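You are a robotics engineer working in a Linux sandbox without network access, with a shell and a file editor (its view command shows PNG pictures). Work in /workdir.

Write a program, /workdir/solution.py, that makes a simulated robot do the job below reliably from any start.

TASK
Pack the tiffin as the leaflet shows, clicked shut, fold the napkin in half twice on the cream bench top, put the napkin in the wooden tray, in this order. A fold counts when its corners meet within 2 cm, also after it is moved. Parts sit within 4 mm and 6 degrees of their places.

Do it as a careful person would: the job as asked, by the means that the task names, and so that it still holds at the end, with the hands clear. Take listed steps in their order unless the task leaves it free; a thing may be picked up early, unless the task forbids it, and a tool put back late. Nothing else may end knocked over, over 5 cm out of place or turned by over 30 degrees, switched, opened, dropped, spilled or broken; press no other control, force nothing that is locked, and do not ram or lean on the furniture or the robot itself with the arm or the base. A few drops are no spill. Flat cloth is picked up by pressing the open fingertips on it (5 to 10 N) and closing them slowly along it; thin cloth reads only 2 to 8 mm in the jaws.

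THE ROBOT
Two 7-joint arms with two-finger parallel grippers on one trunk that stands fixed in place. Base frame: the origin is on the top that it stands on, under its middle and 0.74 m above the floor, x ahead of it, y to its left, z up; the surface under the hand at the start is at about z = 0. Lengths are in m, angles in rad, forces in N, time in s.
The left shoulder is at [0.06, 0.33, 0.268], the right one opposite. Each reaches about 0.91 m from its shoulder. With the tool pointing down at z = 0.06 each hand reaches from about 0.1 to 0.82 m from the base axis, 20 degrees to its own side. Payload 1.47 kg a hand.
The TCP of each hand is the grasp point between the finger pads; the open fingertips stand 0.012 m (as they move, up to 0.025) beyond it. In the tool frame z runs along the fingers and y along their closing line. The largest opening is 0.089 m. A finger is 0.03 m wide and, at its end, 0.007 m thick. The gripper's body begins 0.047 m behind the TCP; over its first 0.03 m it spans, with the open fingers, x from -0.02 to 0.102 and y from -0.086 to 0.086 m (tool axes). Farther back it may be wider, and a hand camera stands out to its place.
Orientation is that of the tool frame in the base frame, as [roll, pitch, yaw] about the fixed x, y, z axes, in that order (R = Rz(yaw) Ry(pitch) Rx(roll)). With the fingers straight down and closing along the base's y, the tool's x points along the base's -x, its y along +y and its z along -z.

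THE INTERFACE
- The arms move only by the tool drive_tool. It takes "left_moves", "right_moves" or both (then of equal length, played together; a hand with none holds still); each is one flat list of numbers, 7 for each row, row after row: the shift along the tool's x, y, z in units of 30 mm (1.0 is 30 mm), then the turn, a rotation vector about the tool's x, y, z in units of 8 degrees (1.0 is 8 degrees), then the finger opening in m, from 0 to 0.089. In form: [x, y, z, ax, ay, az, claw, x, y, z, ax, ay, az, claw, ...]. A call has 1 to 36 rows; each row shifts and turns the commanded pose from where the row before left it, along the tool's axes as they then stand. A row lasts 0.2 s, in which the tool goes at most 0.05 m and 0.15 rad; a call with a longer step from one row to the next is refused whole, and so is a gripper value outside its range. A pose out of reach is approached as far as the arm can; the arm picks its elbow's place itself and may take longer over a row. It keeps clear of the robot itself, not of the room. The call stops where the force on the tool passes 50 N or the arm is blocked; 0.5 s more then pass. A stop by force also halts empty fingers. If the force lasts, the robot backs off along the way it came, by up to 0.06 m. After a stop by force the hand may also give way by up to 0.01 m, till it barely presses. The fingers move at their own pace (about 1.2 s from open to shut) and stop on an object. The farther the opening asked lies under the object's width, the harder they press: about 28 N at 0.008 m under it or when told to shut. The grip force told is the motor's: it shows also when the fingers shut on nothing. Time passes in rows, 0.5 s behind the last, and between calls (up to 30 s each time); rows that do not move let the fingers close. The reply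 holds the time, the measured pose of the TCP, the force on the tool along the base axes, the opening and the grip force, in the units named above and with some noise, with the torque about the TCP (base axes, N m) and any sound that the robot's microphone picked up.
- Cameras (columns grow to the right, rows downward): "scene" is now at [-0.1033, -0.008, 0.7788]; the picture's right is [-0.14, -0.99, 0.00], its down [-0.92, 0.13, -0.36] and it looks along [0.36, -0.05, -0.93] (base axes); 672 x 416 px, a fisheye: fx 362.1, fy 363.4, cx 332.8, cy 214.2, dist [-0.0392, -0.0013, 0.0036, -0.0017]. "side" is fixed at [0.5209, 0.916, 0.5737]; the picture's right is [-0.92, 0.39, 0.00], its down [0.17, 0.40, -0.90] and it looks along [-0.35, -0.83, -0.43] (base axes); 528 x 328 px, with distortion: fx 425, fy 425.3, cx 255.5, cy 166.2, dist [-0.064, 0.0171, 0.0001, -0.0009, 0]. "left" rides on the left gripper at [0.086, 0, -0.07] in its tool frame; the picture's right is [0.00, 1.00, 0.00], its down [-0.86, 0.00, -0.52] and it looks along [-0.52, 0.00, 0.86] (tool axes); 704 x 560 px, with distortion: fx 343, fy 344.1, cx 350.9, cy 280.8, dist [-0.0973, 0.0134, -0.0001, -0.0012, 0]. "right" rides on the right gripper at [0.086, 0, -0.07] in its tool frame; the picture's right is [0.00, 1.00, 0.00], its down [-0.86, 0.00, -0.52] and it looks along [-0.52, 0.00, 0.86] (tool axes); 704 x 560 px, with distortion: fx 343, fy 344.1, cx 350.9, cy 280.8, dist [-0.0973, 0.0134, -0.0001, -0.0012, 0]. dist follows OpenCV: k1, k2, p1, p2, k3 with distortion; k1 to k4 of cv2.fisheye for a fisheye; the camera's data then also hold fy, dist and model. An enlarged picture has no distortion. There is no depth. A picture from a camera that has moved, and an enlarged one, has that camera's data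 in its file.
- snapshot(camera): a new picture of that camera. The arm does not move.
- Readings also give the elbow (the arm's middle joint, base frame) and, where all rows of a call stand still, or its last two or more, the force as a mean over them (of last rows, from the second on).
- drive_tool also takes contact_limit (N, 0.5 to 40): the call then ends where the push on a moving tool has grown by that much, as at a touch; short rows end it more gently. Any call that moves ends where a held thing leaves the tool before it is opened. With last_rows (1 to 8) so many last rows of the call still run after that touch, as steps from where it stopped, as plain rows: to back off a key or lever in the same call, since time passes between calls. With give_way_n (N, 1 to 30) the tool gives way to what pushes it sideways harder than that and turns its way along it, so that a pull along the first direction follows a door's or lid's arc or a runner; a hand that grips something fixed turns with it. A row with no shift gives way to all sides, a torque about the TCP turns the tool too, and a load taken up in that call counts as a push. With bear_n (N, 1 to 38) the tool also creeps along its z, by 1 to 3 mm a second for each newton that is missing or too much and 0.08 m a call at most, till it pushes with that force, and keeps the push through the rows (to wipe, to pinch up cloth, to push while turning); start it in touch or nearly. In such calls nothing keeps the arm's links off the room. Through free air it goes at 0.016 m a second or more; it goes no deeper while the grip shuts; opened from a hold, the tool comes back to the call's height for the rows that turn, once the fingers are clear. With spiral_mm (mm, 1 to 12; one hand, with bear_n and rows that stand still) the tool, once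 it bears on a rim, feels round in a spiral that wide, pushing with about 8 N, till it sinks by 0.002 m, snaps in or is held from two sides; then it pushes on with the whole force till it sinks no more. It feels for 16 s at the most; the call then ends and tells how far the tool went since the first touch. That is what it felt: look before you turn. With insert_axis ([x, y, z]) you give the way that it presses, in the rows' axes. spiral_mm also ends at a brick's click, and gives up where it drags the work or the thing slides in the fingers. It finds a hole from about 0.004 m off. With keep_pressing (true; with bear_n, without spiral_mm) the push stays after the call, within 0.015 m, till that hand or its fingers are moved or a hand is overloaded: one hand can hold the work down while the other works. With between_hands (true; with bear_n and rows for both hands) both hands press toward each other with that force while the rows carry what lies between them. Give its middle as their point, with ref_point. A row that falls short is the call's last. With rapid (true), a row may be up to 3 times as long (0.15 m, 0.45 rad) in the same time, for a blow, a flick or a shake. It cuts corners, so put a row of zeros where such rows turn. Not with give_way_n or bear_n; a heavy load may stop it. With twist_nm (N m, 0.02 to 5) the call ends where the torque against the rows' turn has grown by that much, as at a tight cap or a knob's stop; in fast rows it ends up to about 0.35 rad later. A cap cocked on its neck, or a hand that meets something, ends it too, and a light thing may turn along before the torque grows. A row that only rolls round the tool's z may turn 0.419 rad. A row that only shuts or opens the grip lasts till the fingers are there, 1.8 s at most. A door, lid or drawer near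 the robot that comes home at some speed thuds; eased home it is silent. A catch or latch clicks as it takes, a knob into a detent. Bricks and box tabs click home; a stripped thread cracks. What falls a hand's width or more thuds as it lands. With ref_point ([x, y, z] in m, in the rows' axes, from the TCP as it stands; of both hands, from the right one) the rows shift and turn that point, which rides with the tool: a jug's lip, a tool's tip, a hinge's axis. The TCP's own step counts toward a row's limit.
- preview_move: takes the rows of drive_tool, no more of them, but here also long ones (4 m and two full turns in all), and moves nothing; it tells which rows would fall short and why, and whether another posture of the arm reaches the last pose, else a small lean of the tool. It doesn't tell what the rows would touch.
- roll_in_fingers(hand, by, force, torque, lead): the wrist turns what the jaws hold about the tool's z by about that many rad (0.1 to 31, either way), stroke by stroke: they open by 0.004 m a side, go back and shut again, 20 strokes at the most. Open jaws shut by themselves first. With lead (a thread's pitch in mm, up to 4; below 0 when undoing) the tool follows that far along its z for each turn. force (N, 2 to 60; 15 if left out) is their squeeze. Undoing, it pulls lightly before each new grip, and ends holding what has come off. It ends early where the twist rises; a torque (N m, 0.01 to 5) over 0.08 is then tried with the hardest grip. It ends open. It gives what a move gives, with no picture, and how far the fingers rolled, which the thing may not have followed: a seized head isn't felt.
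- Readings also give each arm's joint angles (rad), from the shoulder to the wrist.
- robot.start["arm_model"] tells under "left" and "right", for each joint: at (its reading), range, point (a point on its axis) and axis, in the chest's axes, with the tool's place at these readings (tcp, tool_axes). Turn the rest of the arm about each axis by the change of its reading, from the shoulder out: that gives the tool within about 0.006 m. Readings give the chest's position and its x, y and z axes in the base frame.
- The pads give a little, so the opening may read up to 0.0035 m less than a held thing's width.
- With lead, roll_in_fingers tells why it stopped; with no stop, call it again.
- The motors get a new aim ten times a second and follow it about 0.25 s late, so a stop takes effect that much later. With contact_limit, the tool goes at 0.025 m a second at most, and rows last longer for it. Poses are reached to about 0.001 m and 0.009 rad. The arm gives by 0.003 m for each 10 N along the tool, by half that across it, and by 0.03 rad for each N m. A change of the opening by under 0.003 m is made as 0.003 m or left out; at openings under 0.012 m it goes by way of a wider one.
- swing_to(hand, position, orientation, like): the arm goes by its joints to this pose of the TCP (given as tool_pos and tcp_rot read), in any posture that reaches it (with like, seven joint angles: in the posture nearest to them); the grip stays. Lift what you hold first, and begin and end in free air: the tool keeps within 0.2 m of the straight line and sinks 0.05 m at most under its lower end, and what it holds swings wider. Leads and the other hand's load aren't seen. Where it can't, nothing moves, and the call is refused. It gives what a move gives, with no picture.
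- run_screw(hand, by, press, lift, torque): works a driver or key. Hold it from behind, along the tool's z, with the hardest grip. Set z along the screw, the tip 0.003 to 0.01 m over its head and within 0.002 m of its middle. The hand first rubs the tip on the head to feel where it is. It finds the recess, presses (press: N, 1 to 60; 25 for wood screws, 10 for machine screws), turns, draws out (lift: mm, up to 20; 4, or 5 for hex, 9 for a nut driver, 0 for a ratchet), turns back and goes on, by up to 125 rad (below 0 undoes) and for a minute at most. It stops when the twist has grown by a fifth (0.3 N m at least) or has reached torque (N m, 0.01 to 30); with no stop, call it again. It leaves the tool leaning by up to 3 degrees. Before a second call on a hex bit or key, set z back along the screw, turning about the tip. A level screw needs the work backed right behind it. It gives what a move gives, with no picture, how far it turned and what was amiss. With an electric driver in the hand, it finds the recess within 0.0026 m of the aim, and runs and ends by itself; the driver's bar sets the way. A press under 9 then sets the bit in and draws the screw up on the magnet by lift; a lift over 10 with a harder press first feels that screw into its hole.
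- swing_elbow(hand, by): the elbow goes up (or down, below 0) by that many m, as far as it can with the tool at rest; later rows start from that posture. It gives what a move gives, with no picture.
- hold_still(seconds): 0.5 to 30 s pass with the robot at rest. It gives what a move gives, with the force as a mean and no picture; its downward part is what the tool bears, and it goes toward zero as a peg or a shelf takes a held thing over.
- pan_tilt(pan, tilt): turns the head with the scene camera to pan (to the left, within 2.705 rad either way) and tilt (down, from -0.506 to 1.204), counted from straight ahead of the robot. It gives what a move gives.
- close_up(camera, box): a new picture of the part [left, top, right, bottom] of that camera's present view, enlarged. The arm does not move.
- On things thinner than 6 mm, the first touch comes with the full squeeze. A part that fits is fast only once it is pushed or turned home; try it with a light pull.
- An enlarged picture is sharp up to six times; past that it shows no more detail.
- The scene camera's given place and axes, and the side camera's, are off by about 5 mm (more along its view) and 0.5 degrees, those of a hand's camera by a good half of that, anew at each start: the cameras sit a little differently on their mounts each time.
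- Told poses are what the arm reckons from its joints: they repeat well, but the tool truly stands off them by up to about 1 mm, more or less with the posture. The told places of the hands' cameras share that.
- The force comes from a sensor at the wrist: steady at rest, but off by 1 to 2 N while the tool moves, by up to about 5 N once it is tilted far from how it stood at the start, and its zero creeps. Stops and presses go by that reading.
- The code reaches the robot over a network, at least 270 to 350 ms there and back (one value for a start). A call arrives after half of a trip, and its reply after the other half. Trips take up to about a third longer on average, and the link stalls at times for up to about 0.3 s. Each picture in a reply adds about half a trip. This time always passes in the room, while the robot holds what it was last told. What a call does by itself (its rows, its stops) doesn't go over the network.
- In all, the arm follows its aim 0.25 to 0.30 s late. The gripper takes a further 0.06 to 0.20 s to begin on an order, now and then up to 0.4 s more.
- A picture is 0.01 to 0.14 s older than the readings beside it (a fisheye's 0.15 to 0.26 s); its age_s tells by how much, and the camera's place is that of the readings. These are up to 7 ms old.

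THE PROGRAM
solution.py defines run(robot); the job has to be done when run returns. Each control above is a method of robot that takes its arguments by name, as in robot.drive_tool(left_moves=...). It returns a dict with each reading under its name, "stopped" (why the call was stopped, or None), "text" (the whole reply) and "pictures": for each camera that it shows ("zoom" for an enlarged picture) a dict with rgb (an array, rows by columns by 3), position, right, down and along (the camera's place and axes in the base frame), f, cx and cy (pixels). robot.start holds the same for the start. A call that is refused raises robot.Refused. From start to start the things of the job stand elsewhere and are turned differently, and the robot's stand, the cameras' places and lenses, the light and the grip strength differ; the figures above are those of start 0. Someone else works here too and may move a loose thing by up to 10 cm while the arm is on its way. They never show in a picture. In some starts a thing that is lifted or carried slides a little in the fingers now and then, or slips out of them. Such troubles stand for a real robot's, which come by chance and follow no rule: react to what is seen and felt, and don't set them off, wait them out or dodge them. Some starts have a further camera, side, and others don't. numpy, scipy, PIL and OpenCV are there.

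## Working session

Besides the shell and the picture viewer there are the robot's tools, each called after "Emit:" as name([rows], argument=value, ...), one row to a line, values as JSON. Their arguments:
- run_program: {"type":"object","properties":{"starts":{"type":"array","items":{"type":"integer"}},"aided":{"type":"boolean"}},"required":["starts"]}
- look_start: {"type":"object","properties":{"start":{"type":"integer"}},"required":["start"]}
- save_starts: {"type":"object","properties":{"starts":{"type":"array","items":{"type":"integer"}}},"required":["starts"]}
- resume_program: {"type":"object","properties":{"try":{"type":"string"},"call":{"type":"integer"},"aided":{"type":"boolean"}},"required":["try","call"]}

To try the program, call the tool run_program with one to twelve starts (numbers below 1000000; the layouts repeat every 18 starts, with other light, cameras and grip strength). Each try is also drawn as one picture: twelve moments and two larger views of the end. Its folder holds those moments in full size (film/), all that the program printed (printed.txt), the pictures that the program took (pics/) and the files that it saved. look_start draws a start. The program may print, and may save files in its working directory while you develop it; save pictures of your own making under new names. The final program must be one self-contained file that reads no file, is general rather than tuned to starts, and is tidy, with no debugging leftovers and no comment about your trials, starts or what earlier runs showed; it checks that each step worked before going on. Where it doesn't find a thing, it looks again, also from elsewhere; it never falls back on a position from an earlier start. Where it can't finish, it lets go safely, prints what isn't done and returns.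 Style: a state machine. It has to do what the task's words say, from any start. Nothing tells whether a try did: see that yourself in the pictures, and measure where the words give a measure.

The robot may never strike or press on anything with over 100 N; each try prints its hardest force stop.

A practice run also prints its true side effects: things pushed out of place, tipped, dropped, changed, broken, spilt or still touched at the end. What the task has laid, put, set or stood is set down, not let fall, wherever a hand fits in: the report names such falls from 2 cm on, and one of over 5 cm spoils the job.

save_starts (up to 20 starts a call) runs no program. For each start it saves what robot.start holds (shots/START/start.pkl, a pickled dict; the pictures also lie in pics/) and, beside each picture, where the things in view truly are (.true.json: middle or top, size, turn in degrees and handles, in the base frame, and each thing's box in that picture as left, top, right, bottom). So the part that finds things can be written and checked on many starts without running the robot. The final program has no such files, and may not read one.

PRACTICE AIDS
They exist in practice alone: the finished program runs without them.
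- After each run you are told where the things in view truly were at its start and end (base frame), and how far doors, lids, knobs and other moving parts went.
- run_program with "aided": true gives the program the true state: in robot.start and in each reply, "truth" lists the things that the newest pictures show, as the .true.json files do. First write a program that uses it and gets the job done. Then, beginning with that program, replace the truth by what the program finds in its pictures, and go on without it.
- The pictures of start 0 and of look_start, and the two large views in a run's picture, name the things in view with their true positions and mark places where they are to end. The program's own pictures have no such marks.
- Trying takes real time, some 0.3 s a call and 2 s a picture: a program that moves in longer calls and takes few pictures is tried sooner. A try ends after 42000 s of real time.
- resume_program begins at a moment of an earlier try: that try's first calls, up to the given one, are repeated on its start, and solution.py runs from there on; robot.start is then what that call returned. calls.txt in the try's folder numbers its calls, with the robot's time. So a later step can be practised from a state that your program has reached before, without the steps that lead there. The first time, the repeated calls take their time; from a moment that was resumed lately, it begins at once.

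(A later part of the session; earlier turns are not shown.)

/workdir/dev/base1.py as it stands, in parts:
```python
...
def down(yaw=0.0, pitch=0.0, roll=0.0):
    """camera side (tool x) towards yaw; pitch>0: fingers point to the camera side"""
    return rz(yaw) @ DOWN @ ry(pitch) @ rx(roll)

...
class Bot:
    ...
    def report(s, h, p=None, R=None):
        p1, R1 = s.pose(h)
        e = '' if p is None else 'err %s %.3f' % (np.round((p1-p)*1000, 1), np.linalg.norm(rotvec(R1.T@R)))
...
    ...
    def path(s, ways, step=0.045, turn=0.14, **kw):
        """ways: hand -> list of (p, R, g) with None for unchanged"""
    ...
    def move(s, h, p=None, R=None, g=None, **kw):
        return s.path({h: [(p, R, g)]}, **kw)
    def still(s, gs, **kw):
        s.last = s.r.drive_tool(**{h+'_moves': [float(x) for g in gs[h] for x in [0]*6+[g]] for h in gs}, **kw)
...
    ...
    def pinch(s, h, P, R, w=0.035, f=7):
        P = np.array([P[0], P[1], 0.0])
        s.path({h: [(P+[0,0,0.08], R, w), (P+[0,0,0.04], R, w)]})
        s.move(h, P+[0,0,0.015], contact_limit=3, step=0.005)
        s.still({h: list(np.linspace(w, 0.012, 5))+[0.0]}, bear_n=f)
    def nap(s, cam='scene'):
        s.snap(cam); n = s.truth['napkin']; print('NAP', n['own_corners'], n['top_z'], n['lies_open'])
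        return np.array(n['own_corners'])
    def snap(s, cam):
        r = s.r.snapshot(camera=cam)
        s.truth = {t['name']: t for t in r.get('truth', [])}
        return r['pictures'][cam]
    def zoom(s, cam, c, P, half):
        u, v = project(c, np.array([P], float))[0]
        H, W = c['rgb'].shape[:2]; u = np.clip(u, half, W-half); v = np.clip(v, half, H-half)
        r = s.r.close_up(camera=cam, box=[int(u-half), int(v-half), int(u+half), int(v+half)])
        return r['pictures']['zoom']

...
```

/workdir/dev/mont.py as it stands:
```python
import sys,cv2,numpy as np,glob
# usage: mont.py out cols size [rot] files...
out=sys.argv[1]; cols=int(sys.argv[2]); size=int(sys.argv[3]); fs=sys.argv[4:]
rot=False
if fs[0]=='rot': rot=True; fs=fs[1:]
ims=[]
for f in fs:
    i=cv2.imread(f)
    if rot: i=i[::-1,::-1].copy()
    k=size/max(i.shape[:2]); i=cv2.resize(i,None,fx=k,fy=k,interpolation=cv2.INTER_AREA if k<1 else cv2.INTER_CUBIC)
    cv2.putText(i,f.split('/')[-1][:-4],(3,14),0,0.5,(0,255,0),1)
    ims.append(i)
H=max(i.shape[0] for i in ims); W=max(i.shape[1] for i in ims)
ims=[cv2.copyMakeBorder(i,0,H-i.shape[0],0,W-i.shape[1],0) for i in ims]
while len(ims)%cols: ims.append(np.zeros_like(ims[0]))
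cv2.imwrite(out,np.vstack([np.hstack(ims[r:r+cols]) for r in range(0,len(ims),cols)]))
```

View /workdir/v/a.png

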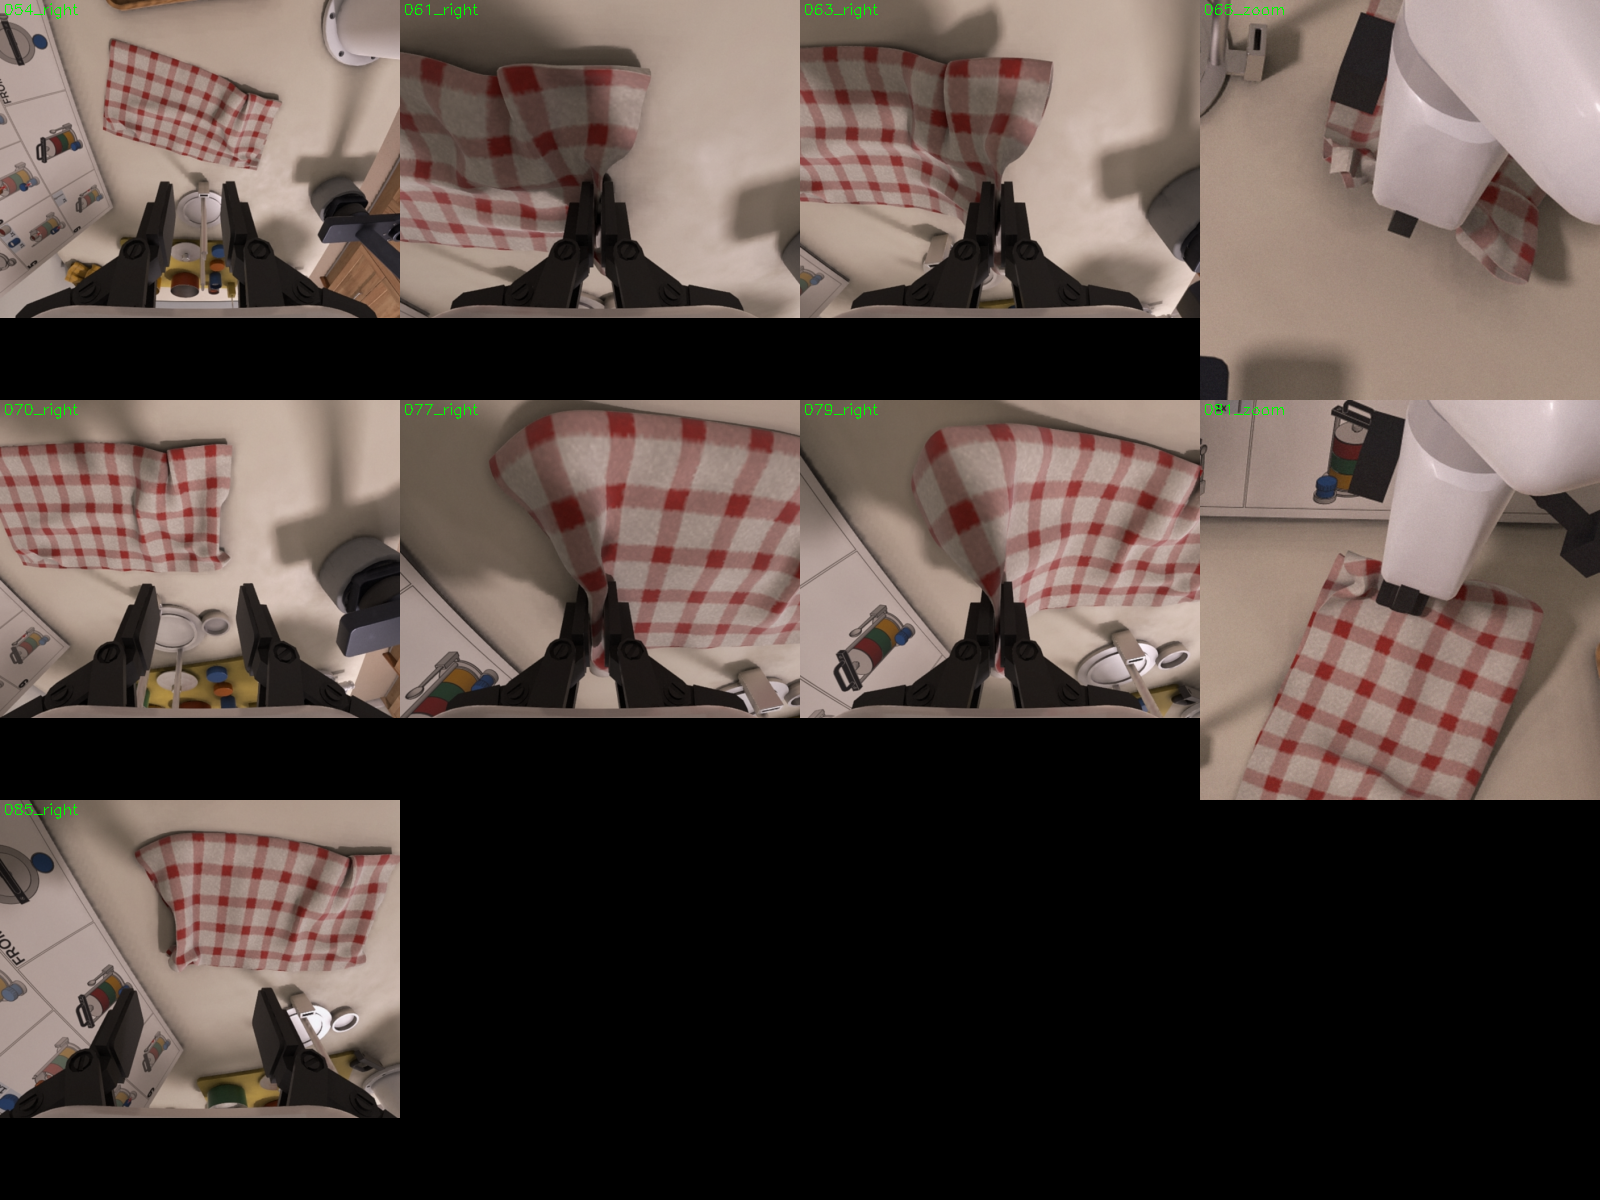

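```bash
cd /workdir
cat dev/base1.py > solution.py; cat >> solution.py <<'EOF'

def u(a): return np.array([np.cos(a), np.sin(a), 0])
def run(robot):
    b = Bot(robot); Z = np.array([0,0,1.0])
    t0 = time.time(); b.verbose = False
    C = b.nap('right'); C[:,2] = 0
    e = C[0]-C[1]; e /= np.linalg.norm(e); th = np.arctan2(e[1], e[0]); n = u(th-90*D); R = down(th-90*D)
    F = (C[0]+C[3])/2; N = (C[1]+C[2])/2
    w = 0.044
    P = N+0.06*n+(w/2-0.006)*e
    b.move('right', P+[0,0,0.15], R)
    b.pinch('right', P, R, w=w, f=8); print('w', b.last['right_grip_width'])
    T = F+0.06*n-0.008*e
    L = np.linalg.norm(T-P)/2; M = (T+P)/2; d = (T-P)/(2*L)
    arc = [(M - d*L*np.cos(a) + Z*(0.031+0.85*L*np.sin(a)), None, None) for a in np.linspace(0, np.pi, 9)[1:]]
    b.path({'right': arc[:4]}, step=0.015)
    b.nap('right'); print('w', b.last['right_grip_width'])
    b.path({'right': arc[4:]}, step=0.015)
    b.nap('right')
    b.still({'right':[0.03]})
    b.move('right', T+[-0.03,0,0.2])
    C = b.nap('right'); C[:,2] = 0
    # four layers, along the open long edge
    K = C.mean(0); w = 0.05; P = K-0.04*e+(w/2-0.008)*n; R = down(th)
    b.move('right', P+[0,0,0.15], R)
    b.pinch('right', P, R, w=w, f=8); print('w', b.last['right_grip_width'])
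    b.snap('right')
    b.path({'right':[(P+0.03*n+Z*0.1,None,None),(P+0.08*n+Z*0.22,None,None)]}, step=0.015)
    c = b.snap('side'); b.zoom('side', c, P+0.08*n+Z*0.1, 50); b.nap('right'); print('w', b.last['right_grip_width'])
    T = np.array([0.317,-0.454,0]); n = u(-84*D); e = u(6*D)
    b.path({'right':[(T+0.07*n+0.035*e+Z*0.22,down(6*D),None)]}, step=0.03)
    b.path({'right':[(T+0.075*n+0.035*e+Z*0.19,None,None),(T+0.035*e+Z*0.12,None,None),(T-0.065*n+0.035*e+Z*0.04,None,None)]}, step=0.015)
    b.nap('right')
    b.still({'right':[0.025]})
    b.move('right', T+[0,0,0.2])
    b.nap('right')
    print('real', time.time()-t0)
EOF
```

```text
(no output)
```

Emit:
resume_program(try="008_start1", call=37, aided=true)

```text
start 1: the program ran to its end; ended at 139 s after 27 calls; force stops 0; side effects: none; picture: runs/011_start1/film.png
truly, at the start (base frame, m): tiffin carrier middle [0.271, 0.029, 0.077], turned -91.0 degrees; yellow tin middle [0.462, 0.327, 0.029], turned -92.0 degrees; green tin middle [0.457, 0.207, 0.029], turned -92.0 degrees; red tin middle [0.345, 0.332, 0.029], turned -92.0 degrees; pickle pot middle [0.257, 0.372, 0.022], turned -92.0 degrees; steel cover middle [0.336, 0.185, 0.022], turned 90.0 degrees; tiffin spoon middle [0.206, 0.372, 0.066], turned -92.0 degrees; salt pot middle [0.254, 0.308, 0.027], turned -92.0 degrees; pickle lid middle [0.251, 0.245, 0.016], turned 88.0 degrees; carrying handle middle [0.156, 0.197, 0.014], turned 128.0 degrees; salt lid middle [0.249, 0.177, 0.016], turned 88.0 degrees; napkin middle [0.356, -0.18, 0.014], its own corners [[0.338, -0.231, 0.001], [0.256, -0.178, 0.03], [0.315, -0.033, 0.001], [0.505, -0.216, 0.003]], 41% lying open; cream bench top top [0.332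, -0.075, 0.0], turned 90.0 degrees; napkin tray top [0.317, -0.454, 0.005], turned -84.0 degrees; leaflet middle [0.603, -0.175, 0.133], turned -87.0 degrees; yellow chopping board middle [0.345, 0.272, 0.023], turned -92.0 degrees
truly, at the end (base frame, m): tiffin carrier middle [0.271, 0.029, 0.077], turned -91.0 degrees; yellow tin middle [0.462, 0.327, 0.029], turned -92.0 degrees; green tin middle [0.457, 0.207, 0.029], turned -92.0 degrees; red tin middle [0.345, 0.332, 0.029], turned -92.0 degrees; pickle pot middle [0.257, 0.372, 0.022], turned -92.0 degrees; steel cover middle [0.336, 0.185, 0.022], turned 90.0 degrees; tiffin spoon middle [0.206, 0.372, 0.066], turned -92.0 degrees; salt pot middle [0.254, 0.308, 0.027], turned -92.0 degrees; pickle lid middle [0.251, 0.245, 0.016], turned 88.0 degrees; carrying handle middle [0.156, 0.197, 0.014], turned 128.0 degrees; salt lid middle [0.249, 0.177, 0.016], turned 88.0 degrees; napkin middle [0.337, -0.471, 0.017], its own corners [[0.389, -0.458, 0.012], [0.382, -0.341, 0.006], [0.417, -0.428, 0.025], [0.37, -0.404, 0.01]], 28% lying open; cream bench top top [0.332, -0.075, 0.0], turned 90.0 degrees; napkin tray top [0.317, -0.454, 0.005], turned -84.0 degrees; wooden tray middle [0.317, -0.454, 0.011], turned -84.0 degrees; yellow chopping board middle [0.345, 0.272, 0.023], turned -92.0 degrees
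NAP [[0.473, -0.157, 0.001], [0.186, -0.069, 0.001], [0.189, -0.084, 0.003], [0.456, -0.156, 0.002]] 0.023 0.47
w 0.0039
NAP [[0.468, -0.156, 0.001], [0.292, -0.12, 0.111], [0.317, -0.114, 0.134], [0.451, -0.156, 0.002]] 0.137 0.28
w 0.0039
NAP [[0.467, -0.162, 0.001], [0.442, -0.151, 0.006], [0.461, -0.151, 0.025], [0.451, -0.159, 0.001]] 0.034 0.23
NAP [[0.465, -0.16, 0.001], [0.487, -0.164, 0.012], [0.493, -0.16, 0.014], [0.449, -0.157, 0.002]] 0.022 0.27
w 0.0085
NAP [[0.413, -0.145, 0.008], [0.458, -0.231, 0.204], [0.479, -0.175, 0.014], [0.419, -0.175, 0.023]] 0.214 0.14
w 0.008
NAP [[0.389, -0.458, 0.012], [0.39, -0.363, 0.028], [0.417, -0.428, 0.024], [0.37, -0.403, 0.008]] 0.059 0.26
NAP [[0.389, -0.458, 0.012], [0.382, -0.341, 0.006], [0.417, -0.428, 0.025], [0.37, -0.404, 0.01]] 0.057 0.28
real 160.97783136367798
```

```bash
cd /workdir; d=$(ls -d runs/* | tail -1); python3 dev/mont.py v/a.png 4 400 $(ls $d/pics/*.png | grep -E 'zoom|right' | tail -8)
```

```text
(no output)
```

View /workdir/v/a.png

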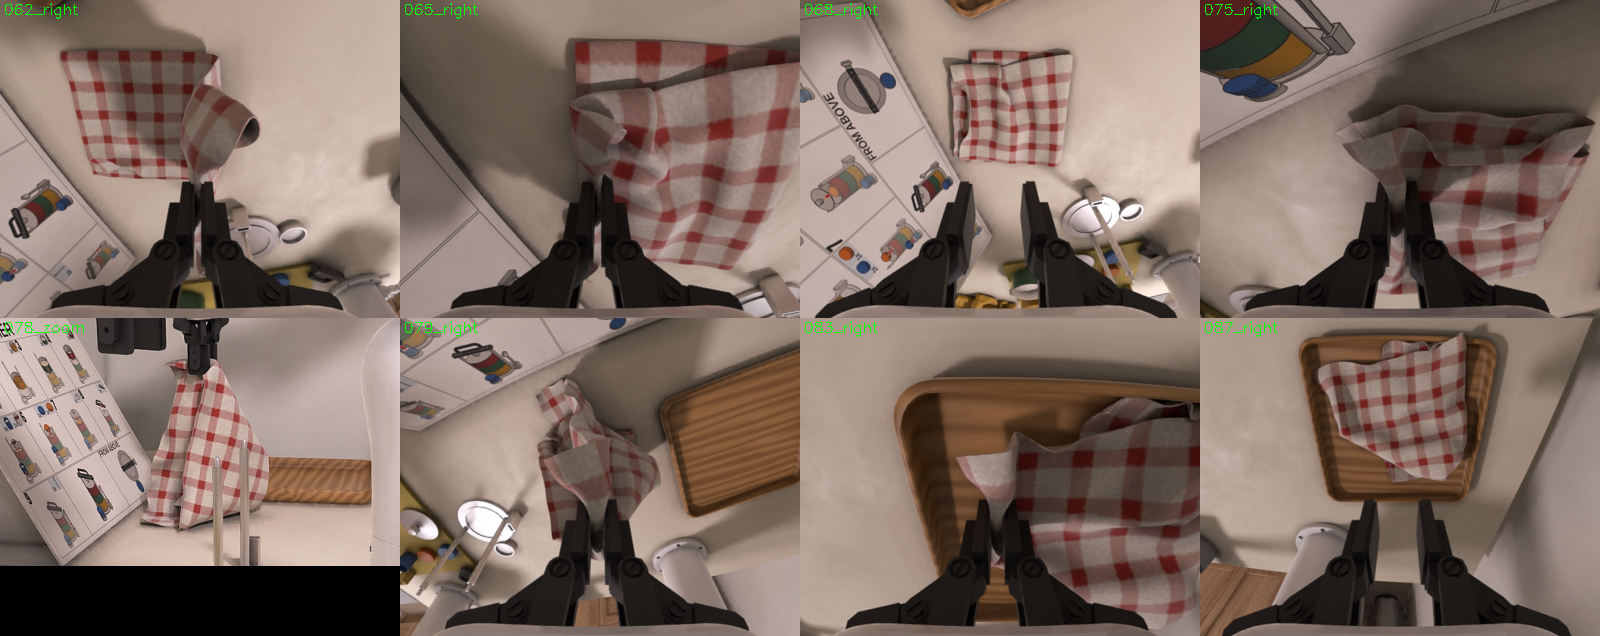

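```bash
cd /workdir
grep -n "" runs/011_start1/calls.txt | sed -n '44,52p' | cut -d: -f2
cat dev/base1.py > solution.py; cat >> solution.py <<'EOF'

def u(a): return np.array([np.cos(a), np.sin(a), 0])
def run(robot):
    b = Bot(robot); Z = np.array([0,0,1.0])
    t0 = time.time(); b.verbose = False
    C = b.nap('right'); C[:,2] = 0
    th = -17*D; e = u(th); n = u(th-90*D)
    K = C[[0,3]].mean(0); w = 0.07; P = K-0.035*e+(w/2+0.006)*n; R = down(th)
    b.move('right', P+[0,0,0.15], R)
    b.pinch('right', P, R, w=w, f=10); b.verbose = True; b.report('right'); b.verbose = False
    b.snap('right')
    b.path({'right':[(P+0.02*n+Z*0.1,None,None),(P+0.05*n-0.02*e+Z*0.2,None,None)]}, step=0.015)
    c = b.snap('side'); b.zoom('side', c, P+0.05*n+Z*0.1, 50); b.nap('right'); print('w', b.last['right_grip_width'])
    T = np.array([0.317,-0.454,0]); n = u(-84*D); e = u(6*D)
    b.path({'right':[(T+0.07*n+0.035*e+Z*0.2,down(6*D),None)]}, step=0.03)
    b.path({'right':[(T+0.075*n+0.035*e+Z*0.16,None,None),(T+0.02*n+0.035*e+Z*0.1,None,None),(T-0.04*n+0.035*e+Z*0.045,None,None)]}, step=0.015)
    b.nap('right')
    b.move('right', T-0.04*n+0.035*e+Z*0.02, contact_limit=2, step=0.005)
    b.still({'right':[0.02,0.03,0.04,0.05,0.06,0.07]}, bear_n=3)
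    b.nap('right')
    b.move('right', T+[0,0,0.2])
    b.nap('right')
    print('real', time.time()-t0)
EOF
```

```text
44 103.4 s snapshot
45 107.5 s drive_tool
46 107.9 s snapshot
47 109.6 s drive_tool
48 111.3 s drive_tool
49 111.7 s snapshot
50 115.1 s drive_tool
51 116.6 s drive_tool
52 118.3 s drive_tool
```

Emit:
resume_program(try="011_start1", call=48, aided=true)

```text
start 1: the program ran to its end; ended at 144 s after 18 calls; force stops 0; side effects: none; picture: runs/012_start1/film.png
truly, at the start (base frame, m): tiffin carrier middle [0.271, 0.029, 0.077], turned -91.0 degrees; yellow tin middle [0.462, 0.327, 0.029], turned -92.0 degrees; green tin middle [0.457, 0.207, 0.029], turned -92.0 degrees; red tin middle [0.345, 0.332, 0.029], turned -92.0 degrees; pickle pot middle [0.257, 0.372, 0.022], turned -92.0 degrees; steel cover middle [0.336, 0.185, 0.022], turned 90.0 degrees; tiffin spoon middle [0.206, 0.372, 0.066], turned -92.0 degrees; salt pot middle [0.254, 0.308, 0.027], turned -92.0 degrees; pickle lid middle [0.251, 0.245, 0.016], turned 88.0 degrees; carrying handle middle [0.156, 0.197, 0.014], turned 128.0 degrees; salt lid middle [0.249, 0.177, 0.016], turned 88.0 degrees; napkin middle [0.356, -0.18, 0.014], its own corners [[0.338, -0.231, 0.001], [0.256, -0.178, 0.03], [0.315, -0.033, 0.001], [0.505, -0.216, 0.003]], 41% lying open; cream bench top top [0.332, -0.075, 0.0], turned 90.0 degrees; napkin tray top [0.317, -0.454, 0.005], turned -84.0 degrees; leaflet middle [0.603, -0.175, 0.133], turned -87.0 degrees; yellow chopping board middle [0.345, 0.272, 0.023], turned -92.0 degrees
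truly, at the end (base frame, m): tiffin carrier middle [0.271, 0.029, 0.077], turned -91.0 degrees; yellow tin middle [0.462, 0.327, 0.029], turned -92.0 degrees; green tin middle [0.457, 0.207, 0.029], turned -92.0 degrees; red tin middle [0.345, 0.332, 0.029], turned -92.0 degrees; pickle pot middle [0.257, 0.372, 0.022], turned -92.0 degrees; steel cover middle [0.336, 0.185, 0.022], turned 90.0 degrees; tiffin spoon middle [0.206, 0.372, 0.066], turned -92.0 degrees; salt pot middle [0.254, 0.308, 0.027], turned -92.0 degrees; pickle lid middle [0.251, 0.245, 0.016], turned 88.0 degrees; carrying handle middle [0.156, 0.197, 0.014], turned 128.0 degrees; salt lid middle [0.249, 0.177, 0.016], turned 88.0 degrees; napkin middle [0.336, -0.429, 0.016], its own corners [[0.391, -0.419, 0.006], [0.4, -0.367, 0.006], [0.412, -0.389, 0.006], [0.37, -0.405, 0.008]], 20% lying open; cream bench top top [0.332, -0.075, 0.0], turned 90.0 degrees; napkin tray top [0.317, -0.454, 0.005], turned -84.0 degrees; wooden tray middle [0.317, -0.454, 0.011], turned -84.0 degrees; yellow chopping board middle [0.345, 0.272, 0.023], turned -92.0 degrees
NAP [[0.465, -0.16, 0.001], [0.487, -0.164, 0.012], [0.493, -0.16, 0.014], [0.449, -0.157, 0.002]] 0.022 0.27
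124 r [ 0.4135 -0.1863  0.0278]  F [-0.1, -0.1, 10.7] w 0.0099 25.4 q [ 0.23  0.13  0.15  2.58 -0.03  0.43  0.7 ]  stops so far: 1
NAP [[0.42, -0.235, 0.152], [0.443, -0.219, 0.157], [0.452, -0.226, 0.158], [0.403, -0.234, 0.162]] 0.203 0.11
w 0.0044
NAP [[0.391, -0.415, 0.006], [0.395, -0.373, 0.006], [0.414, -0.396, 0.01], [0.371, -0.408, 0.008]] 0.05 0.17
NAP [[0.391, -0.419, 0.006], [0.4, -0.367, 0.006], [0.412, -0.389, 0.007], [0.37, -0.405, 0.008]] 0.045 0.19
NAP [[0.391, -0.419, 0.006], [0.4, -0.367, 0.006], [0.412, -0.389, 0.006], [0.37, -0.405, 0.008]] 0.045 0.2
real 156.41484951972961
```

```bash
cd /workdir; d=$(ls -d runs/* | tail -1); python3 dev/mont.py v/a.png 3 400 $(ls $d/pics/*.png | grep -E 'zoom|right' | tail -6)
```

```text
(no output)
```

View /workdir/v/a.png

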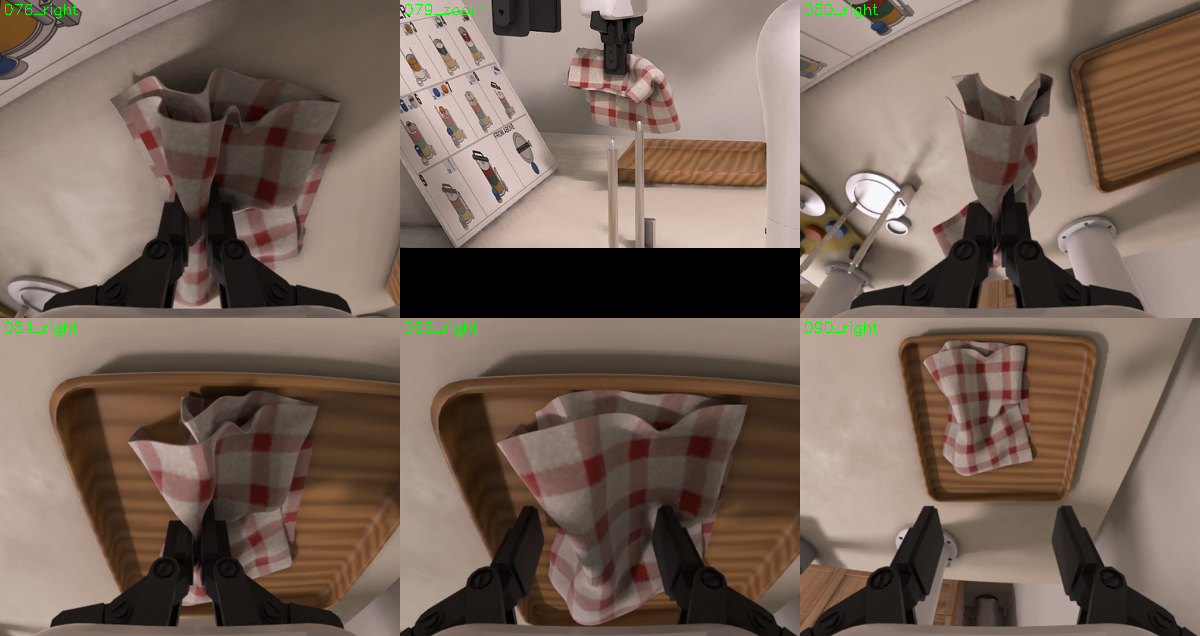

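```bash
cd /workdir && ls && cat dev/base1.py && cat dev/tools.py && ls runs
```

```text
dev
pics
runs
shots
solution.py
start0
v
import numpy as np, cv2, json, pickle, time
from scipy.spatial.transform import Rotation as Rot
np.set_printoptions(precision=4, suppress=True, linewidth=160)
HANDS = ('left', 'right')
def rz(a): return Rot.from_euler('z', a).as_matrix()
def ry(a): return Rot.from_euler('y', a).as_matrix()
def rx(a): return Rot.from_euler('x', a).as_matrix()
def rotvec(R): return Rot.from_matrix(R).as_rotvec()
def wrap(a): return (a + np.pi) % (2*np.pi) - np.pi
DOWN = np.diag([1.0, -1.0, -1.0])
D = np.pi/180
def down(yaw=0.0, pitch=0.0, roll=0.0):
    """camera side (tool x) towards yaw; pitch>0: fingers point to the camera side"""
    return rz(yaw) @ DOWN @ ry(pitch) @ rx(roll)

class Kin:
    def __init__(s, start, h):
        m = start['arm_model'][h]
        C = np.array(start['chest axes']).T; o = np.array(start['chest position'])
        s.at = np.array(m['at']); s.lim = np.array(m['range'])
        s.P = np.array(m['point']) + o
        s.A = np.array(m['axis']); s.A /= np.linalg.norm(s.A, axis=1)[:, None]
        s.tcp = np.array(m['tcp']) + o; s.R = Rot.from_matrix(np.array(m['tool_axes']).T).as_matrix()
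        s.base = s.P[0]; s.sign = np.sign(s.A[0][2])
    def fk(s, q):
        R = np.eye(3); t = np.zeros(3); pts = []; axs = []
        Rs = Rot.from_rotvec(s.A*(q - s.at)[:, None]).as_matrix()
        for P, A, Ri in zip(s.P, s.A, Rs):
            pts.append(R@P + t); axs.append(R@A)
            t = t + R@(P - Ri@P); R = R@Ri
        return R@s.tcp + t, R@s.R, np.array(pts), np.array(axs)
    def ik(s, p, R, seed=None):
        if seed is None:
            az = np.arctan2(*(p - s.base)[1::-1])
            seed = np.array([s.sign*az, 0, 0, 2.0, 0, 1.2, 0])
            Rs = s.fk(seed)[1]
            x = Rs.T @ R[:, 0]
            seed[6] = np.clip(s.sign*np.arctan2(x[1], x[0]), -3, 3)
        q = np.array(seed, float)
        for i in range(80):
            pp, RR, pts, axs = s.fk(q)
            e = np.r_[p - pp, 0.3*rotvec(R@RR.T)]
            J = np.vstack([np.cross(axs, pp - pts).T, 0.3*axs.T])
            Ji = J.T @ np.linalg.inv(J@J.T + 1e-4*np.eye(6))
            pull = np.zeros(7); pull[2] = -0.3*q[2] if i < 50 else 0
            dq = Ji@e + pull - Ji@(J@pull)
            q = np.clip(q + dq*min(1, 0.4/(np.abs(dq).max() + 1e-9)), s.lim[:, 0] + 0.03, s.lim[:, 1] - 0.03)
            if np.abs(dq).max() < 1e-3: break
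        return q, np.linalg.norm(e)

class Bot:
    def __init__(s, robot):
        s.r = robot; s.last = robot.start
        s.grip = {h: min(0.089, robot.start[h+'_grip_width']) for h in HANDS}
        s.kin = {h: Kin(robot.start, h) for h in HANDS} if 'arm_model' in robot.start else None
        s.verbose = True
        s.cmd = {h: s.pose(h) for h in HANDS}
    def sync(s, h):
        p, R = s.pose(h); s.cmd[h] = (p - np.array([0, 0, 0.0003*s.last[h+'_force'][2]]), R)
    def pose(s, h):
        return np.array(s.last[h+'_tool_pos']), Rot.from_euler('xyz', s.last[h+'_tcp_rot']).as_matrix()
    def q(s, h): return np.array(s.last[h+'_joint angles'])
    def report(s, h, p=None, R=None):
        p1, R1 = s.pose(h)
        e = '' if p is None else 'err %s %.3f' % (np.round((p1-p)*1000, 1), np.linalg.norm(rotvec(R1.T@R)))
        extra = [l for l in s.last['text'].split('\n') if not l.startswith(('left_', 'right_', 'time_s', 'chest', 'head', 'stopped', 'left joints', 'right joints'))]
        if s.verbose: print('%.0f' % s.last['time_s'], h[0], p1, e, 'F', s.last[h+'_force'], 'w', s.last[h+'_grip_width'], s.last[h+'_grasp_force'], 'q', np.round(s.q(h), 2), (s.last['stopped'] or '')[:70], *extra)
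    def rows(s, poses):
        out = []
        for (p0, R0, _), (p1, R1, g) in zip(poses, poses[1:]):
            out.append([*(R0.T@(p1-p0)/0.03), *(rotvec(R0.T@R1)/(8*D)), g])
        return out
    def path(s, ways, step=0.045, turn=0.14, **kw):
        """ways: hand -> list of (p, R, g) with None for unchanged"""
        tr = {h: [(*s.cmd[h], s.grip[h])] for h in ways}
        for k in range(len(next(iter(ways.values())))):
            seg = {}; n = 1
            for h in ways:
                p0, R0, g0 = tr[h][-1]; p, R, g = ways[h][k]
                p = p0 if p is None else np.array(p, float); R = R0 if R is None else R; g = g0 if g is None else g
                rv = rotvec(R0.T@R); seg[h] = (p0, R0, p, rv, g)
                n = max(n, int(np.ceil(max(np.linalg.norm(p-p0)/step, np.linalg.norm(rv)/turn))))
            for h, (p0, R0, p, rv, g) in seg.items():
                tr[h] += [(p0 + (p-p0)*i/n, R0@Rot.from_rotvec(rv*i/n).as_matrix(), g) for i in range(1, n+1)]
        rows = {h: s.rows(tr[h]) for h in tr}
        for i in range(0, len(next(iter(rows.values()))), 36):
            s.last = s.r.drive_tool(**{h+'_moves': [float(x) for r in rows[h][i:i+36] for x in r] for h in rows}, **kw)
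            if s.last['stopped']: break
        for h in tr:
            s.grip[h] = tr[h][-1][2]; s.report(h, *tr[h][-1][:2]); s.cmd[h] = tr[h][-1][:2]
            if s.last['stopped'] or 'bear_n' in kw or np.linalg.norm(s.pose(h)[0]-s.cmd[h][0]) > 0.008: s.sync(h)
        return s.last
    def move(s, h, p=None, R=None, g=None, **kw):
        return s.path({h: [(p, R, g)]}, **kw)
    def still(s, gs, **kw):
        s.last = s.r.drive_tool(**{h+'_moves': [float(x) for g in gs[h] for x in [0]*6+[g]] for h in gs}, **kw)
        for h in gs: s.grip[h] = gs[h][-1]; s.report(h); 'bear_n' in kw and s.sync(h)
    def swing(s, h, p, R, like=None):
        p = np.array(p, float)
        q = s.kin[h].ik(p, R)[0] if like is None else like
        s.last = s.r.swing_to(hand=h, position=[float(x) for x in p], orientation=[float(x) for x in Rot.from_matrix(R).as_euler('xyz')], like=[float(x) for x in q])
        s.report(h, p, R); s.cmd[h] = (p, R)
    def pinch(s, h, P, R, w=0.035, f=7):
        P = np.array([P[0], P[1], 0.0])
        s.path({h: [(P+[0,0,0.08], R, w), (P+[0,0,0.04], R, w)]})
        s.move(h, P+[0,0,0.015], contact_limit=3, step=0.005)
        s.still({h: list(np.linspace(w, 0.012, 5))+[0.0]}, bear_n=f)
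    def nap(s, cam='scene'):
        s.snap(cam); n = s.truth['napkin']; print('NAP', n['own_corners'], n['top_z'], n['lies_open'])
        return np.array(n['own_corners'])
    def snap(s, cam):
        r = s.r.snapshot(camera=cam)
        s.truth = {t['name']: t for t in r.get('truth', [])}
        return r['pictures'][cam]
    def zoom(s, cam, c, P, half):
        u, v = project(c, np.array([P], float))[0]
        H, W = c['rgb'].shape[:2]; u = np.clip(u, half, W-half); v = np.clip(v, half, H-half)
        r = s.r.close_up(camera=cam, box=[int(u-half), int(v-half), int(u+half), int(v+half)])
        return r['pictures']['zoom']

def project(c, P):
    d = P - c['position']
    x, y, z = d@c['right'], d@c['down'], d@c['along']
    if c.get('model') == 'fisheye':
        r = np.hypot(x, y) + 1e-12; t = np.arctan2(r, z); k = c['dist']
        f = t*(1 + k[0]*t**2 + k[1]*t**4 + k[2]*t**6 + k[3]*t**8)/r
        x, y = x*f, y*f
    else:
        x, y = x/z, y/z
        if 'dist' in c:
            k1, k2, p1, p2, k3 = c['dist']; r2 = x*x + y*y; f = 1 + k1*r2 + k2*r2**2 + k3*r2**3
            x, y = x*f + 2*p1*x*y + p2*(r2 + 2*x*x), y*f + p1*(r2 + 2*y*y) + 2*p2*x*y
    return np.stack([c['cx'] + c['f']*x, c['cy'] + c.get('fy', c['f'])*y], -1)
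import pickle, json, glob, cv2, numpy as np, sys, os
sys.path.insert(0,'/workdir/dev')
from base1 import project
def load(path):
    c=json.load(open(path[:-4]+'.json'))
    for k in ('position','right','down','along','dist'):
        if k in c: c[k]=np.array(c[k],float)
    c['rgb']=cv2.imread(path)[:,:,::-1].copy()
    return c
def start(s): return pickle.load(open(f'/workdir/shots/{s}/start.pkl','rb'))
def truth(s):
    th={}
    for f in glob.glob(f'/workdir/shots/{s}/pics/*.true.json'):
        for t in json.load(open(f))['things']: th[t['name']]=t
    return th
def top(c, x0,x1,y0,y1,z=0,res=0.001):
    X,Y=np.meshgrid(np.arange(x1,x0,-res),np.arange(y1,y0,-res),indexing='ij')
    uv=project(c,np.stack([X,Y,X*0+z],-1)).astype(np.float32)
    return cv2.remap(c['rgb'],uv[...,0],uv[...,1],cv2.INTER_LINEAR)
def grid(ims,cols,out='/workdir/v/a.png'):
    H=max(i.shape[0] for i in ims); W=max(i.shape[1] for i in ims)
    ims=[cv2.copyMakeBorder(i,0,H-i.shape[0],0,W-i.shape[1],0) for i in ims]
    while len(ims)%cols: ims.append(np.zeros_like(ims[0]))
    cv2.imwrite(out,np.vstack([np.hstack(ims[r:r+cols]) for r in range(0,len(ims),cols)])[:,:,::-1])
002_start0
003_start0
004_start1
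005_start1
006_start1
007_start1
008_start1
009_start1
010_start1
011_start1
012_start1
```

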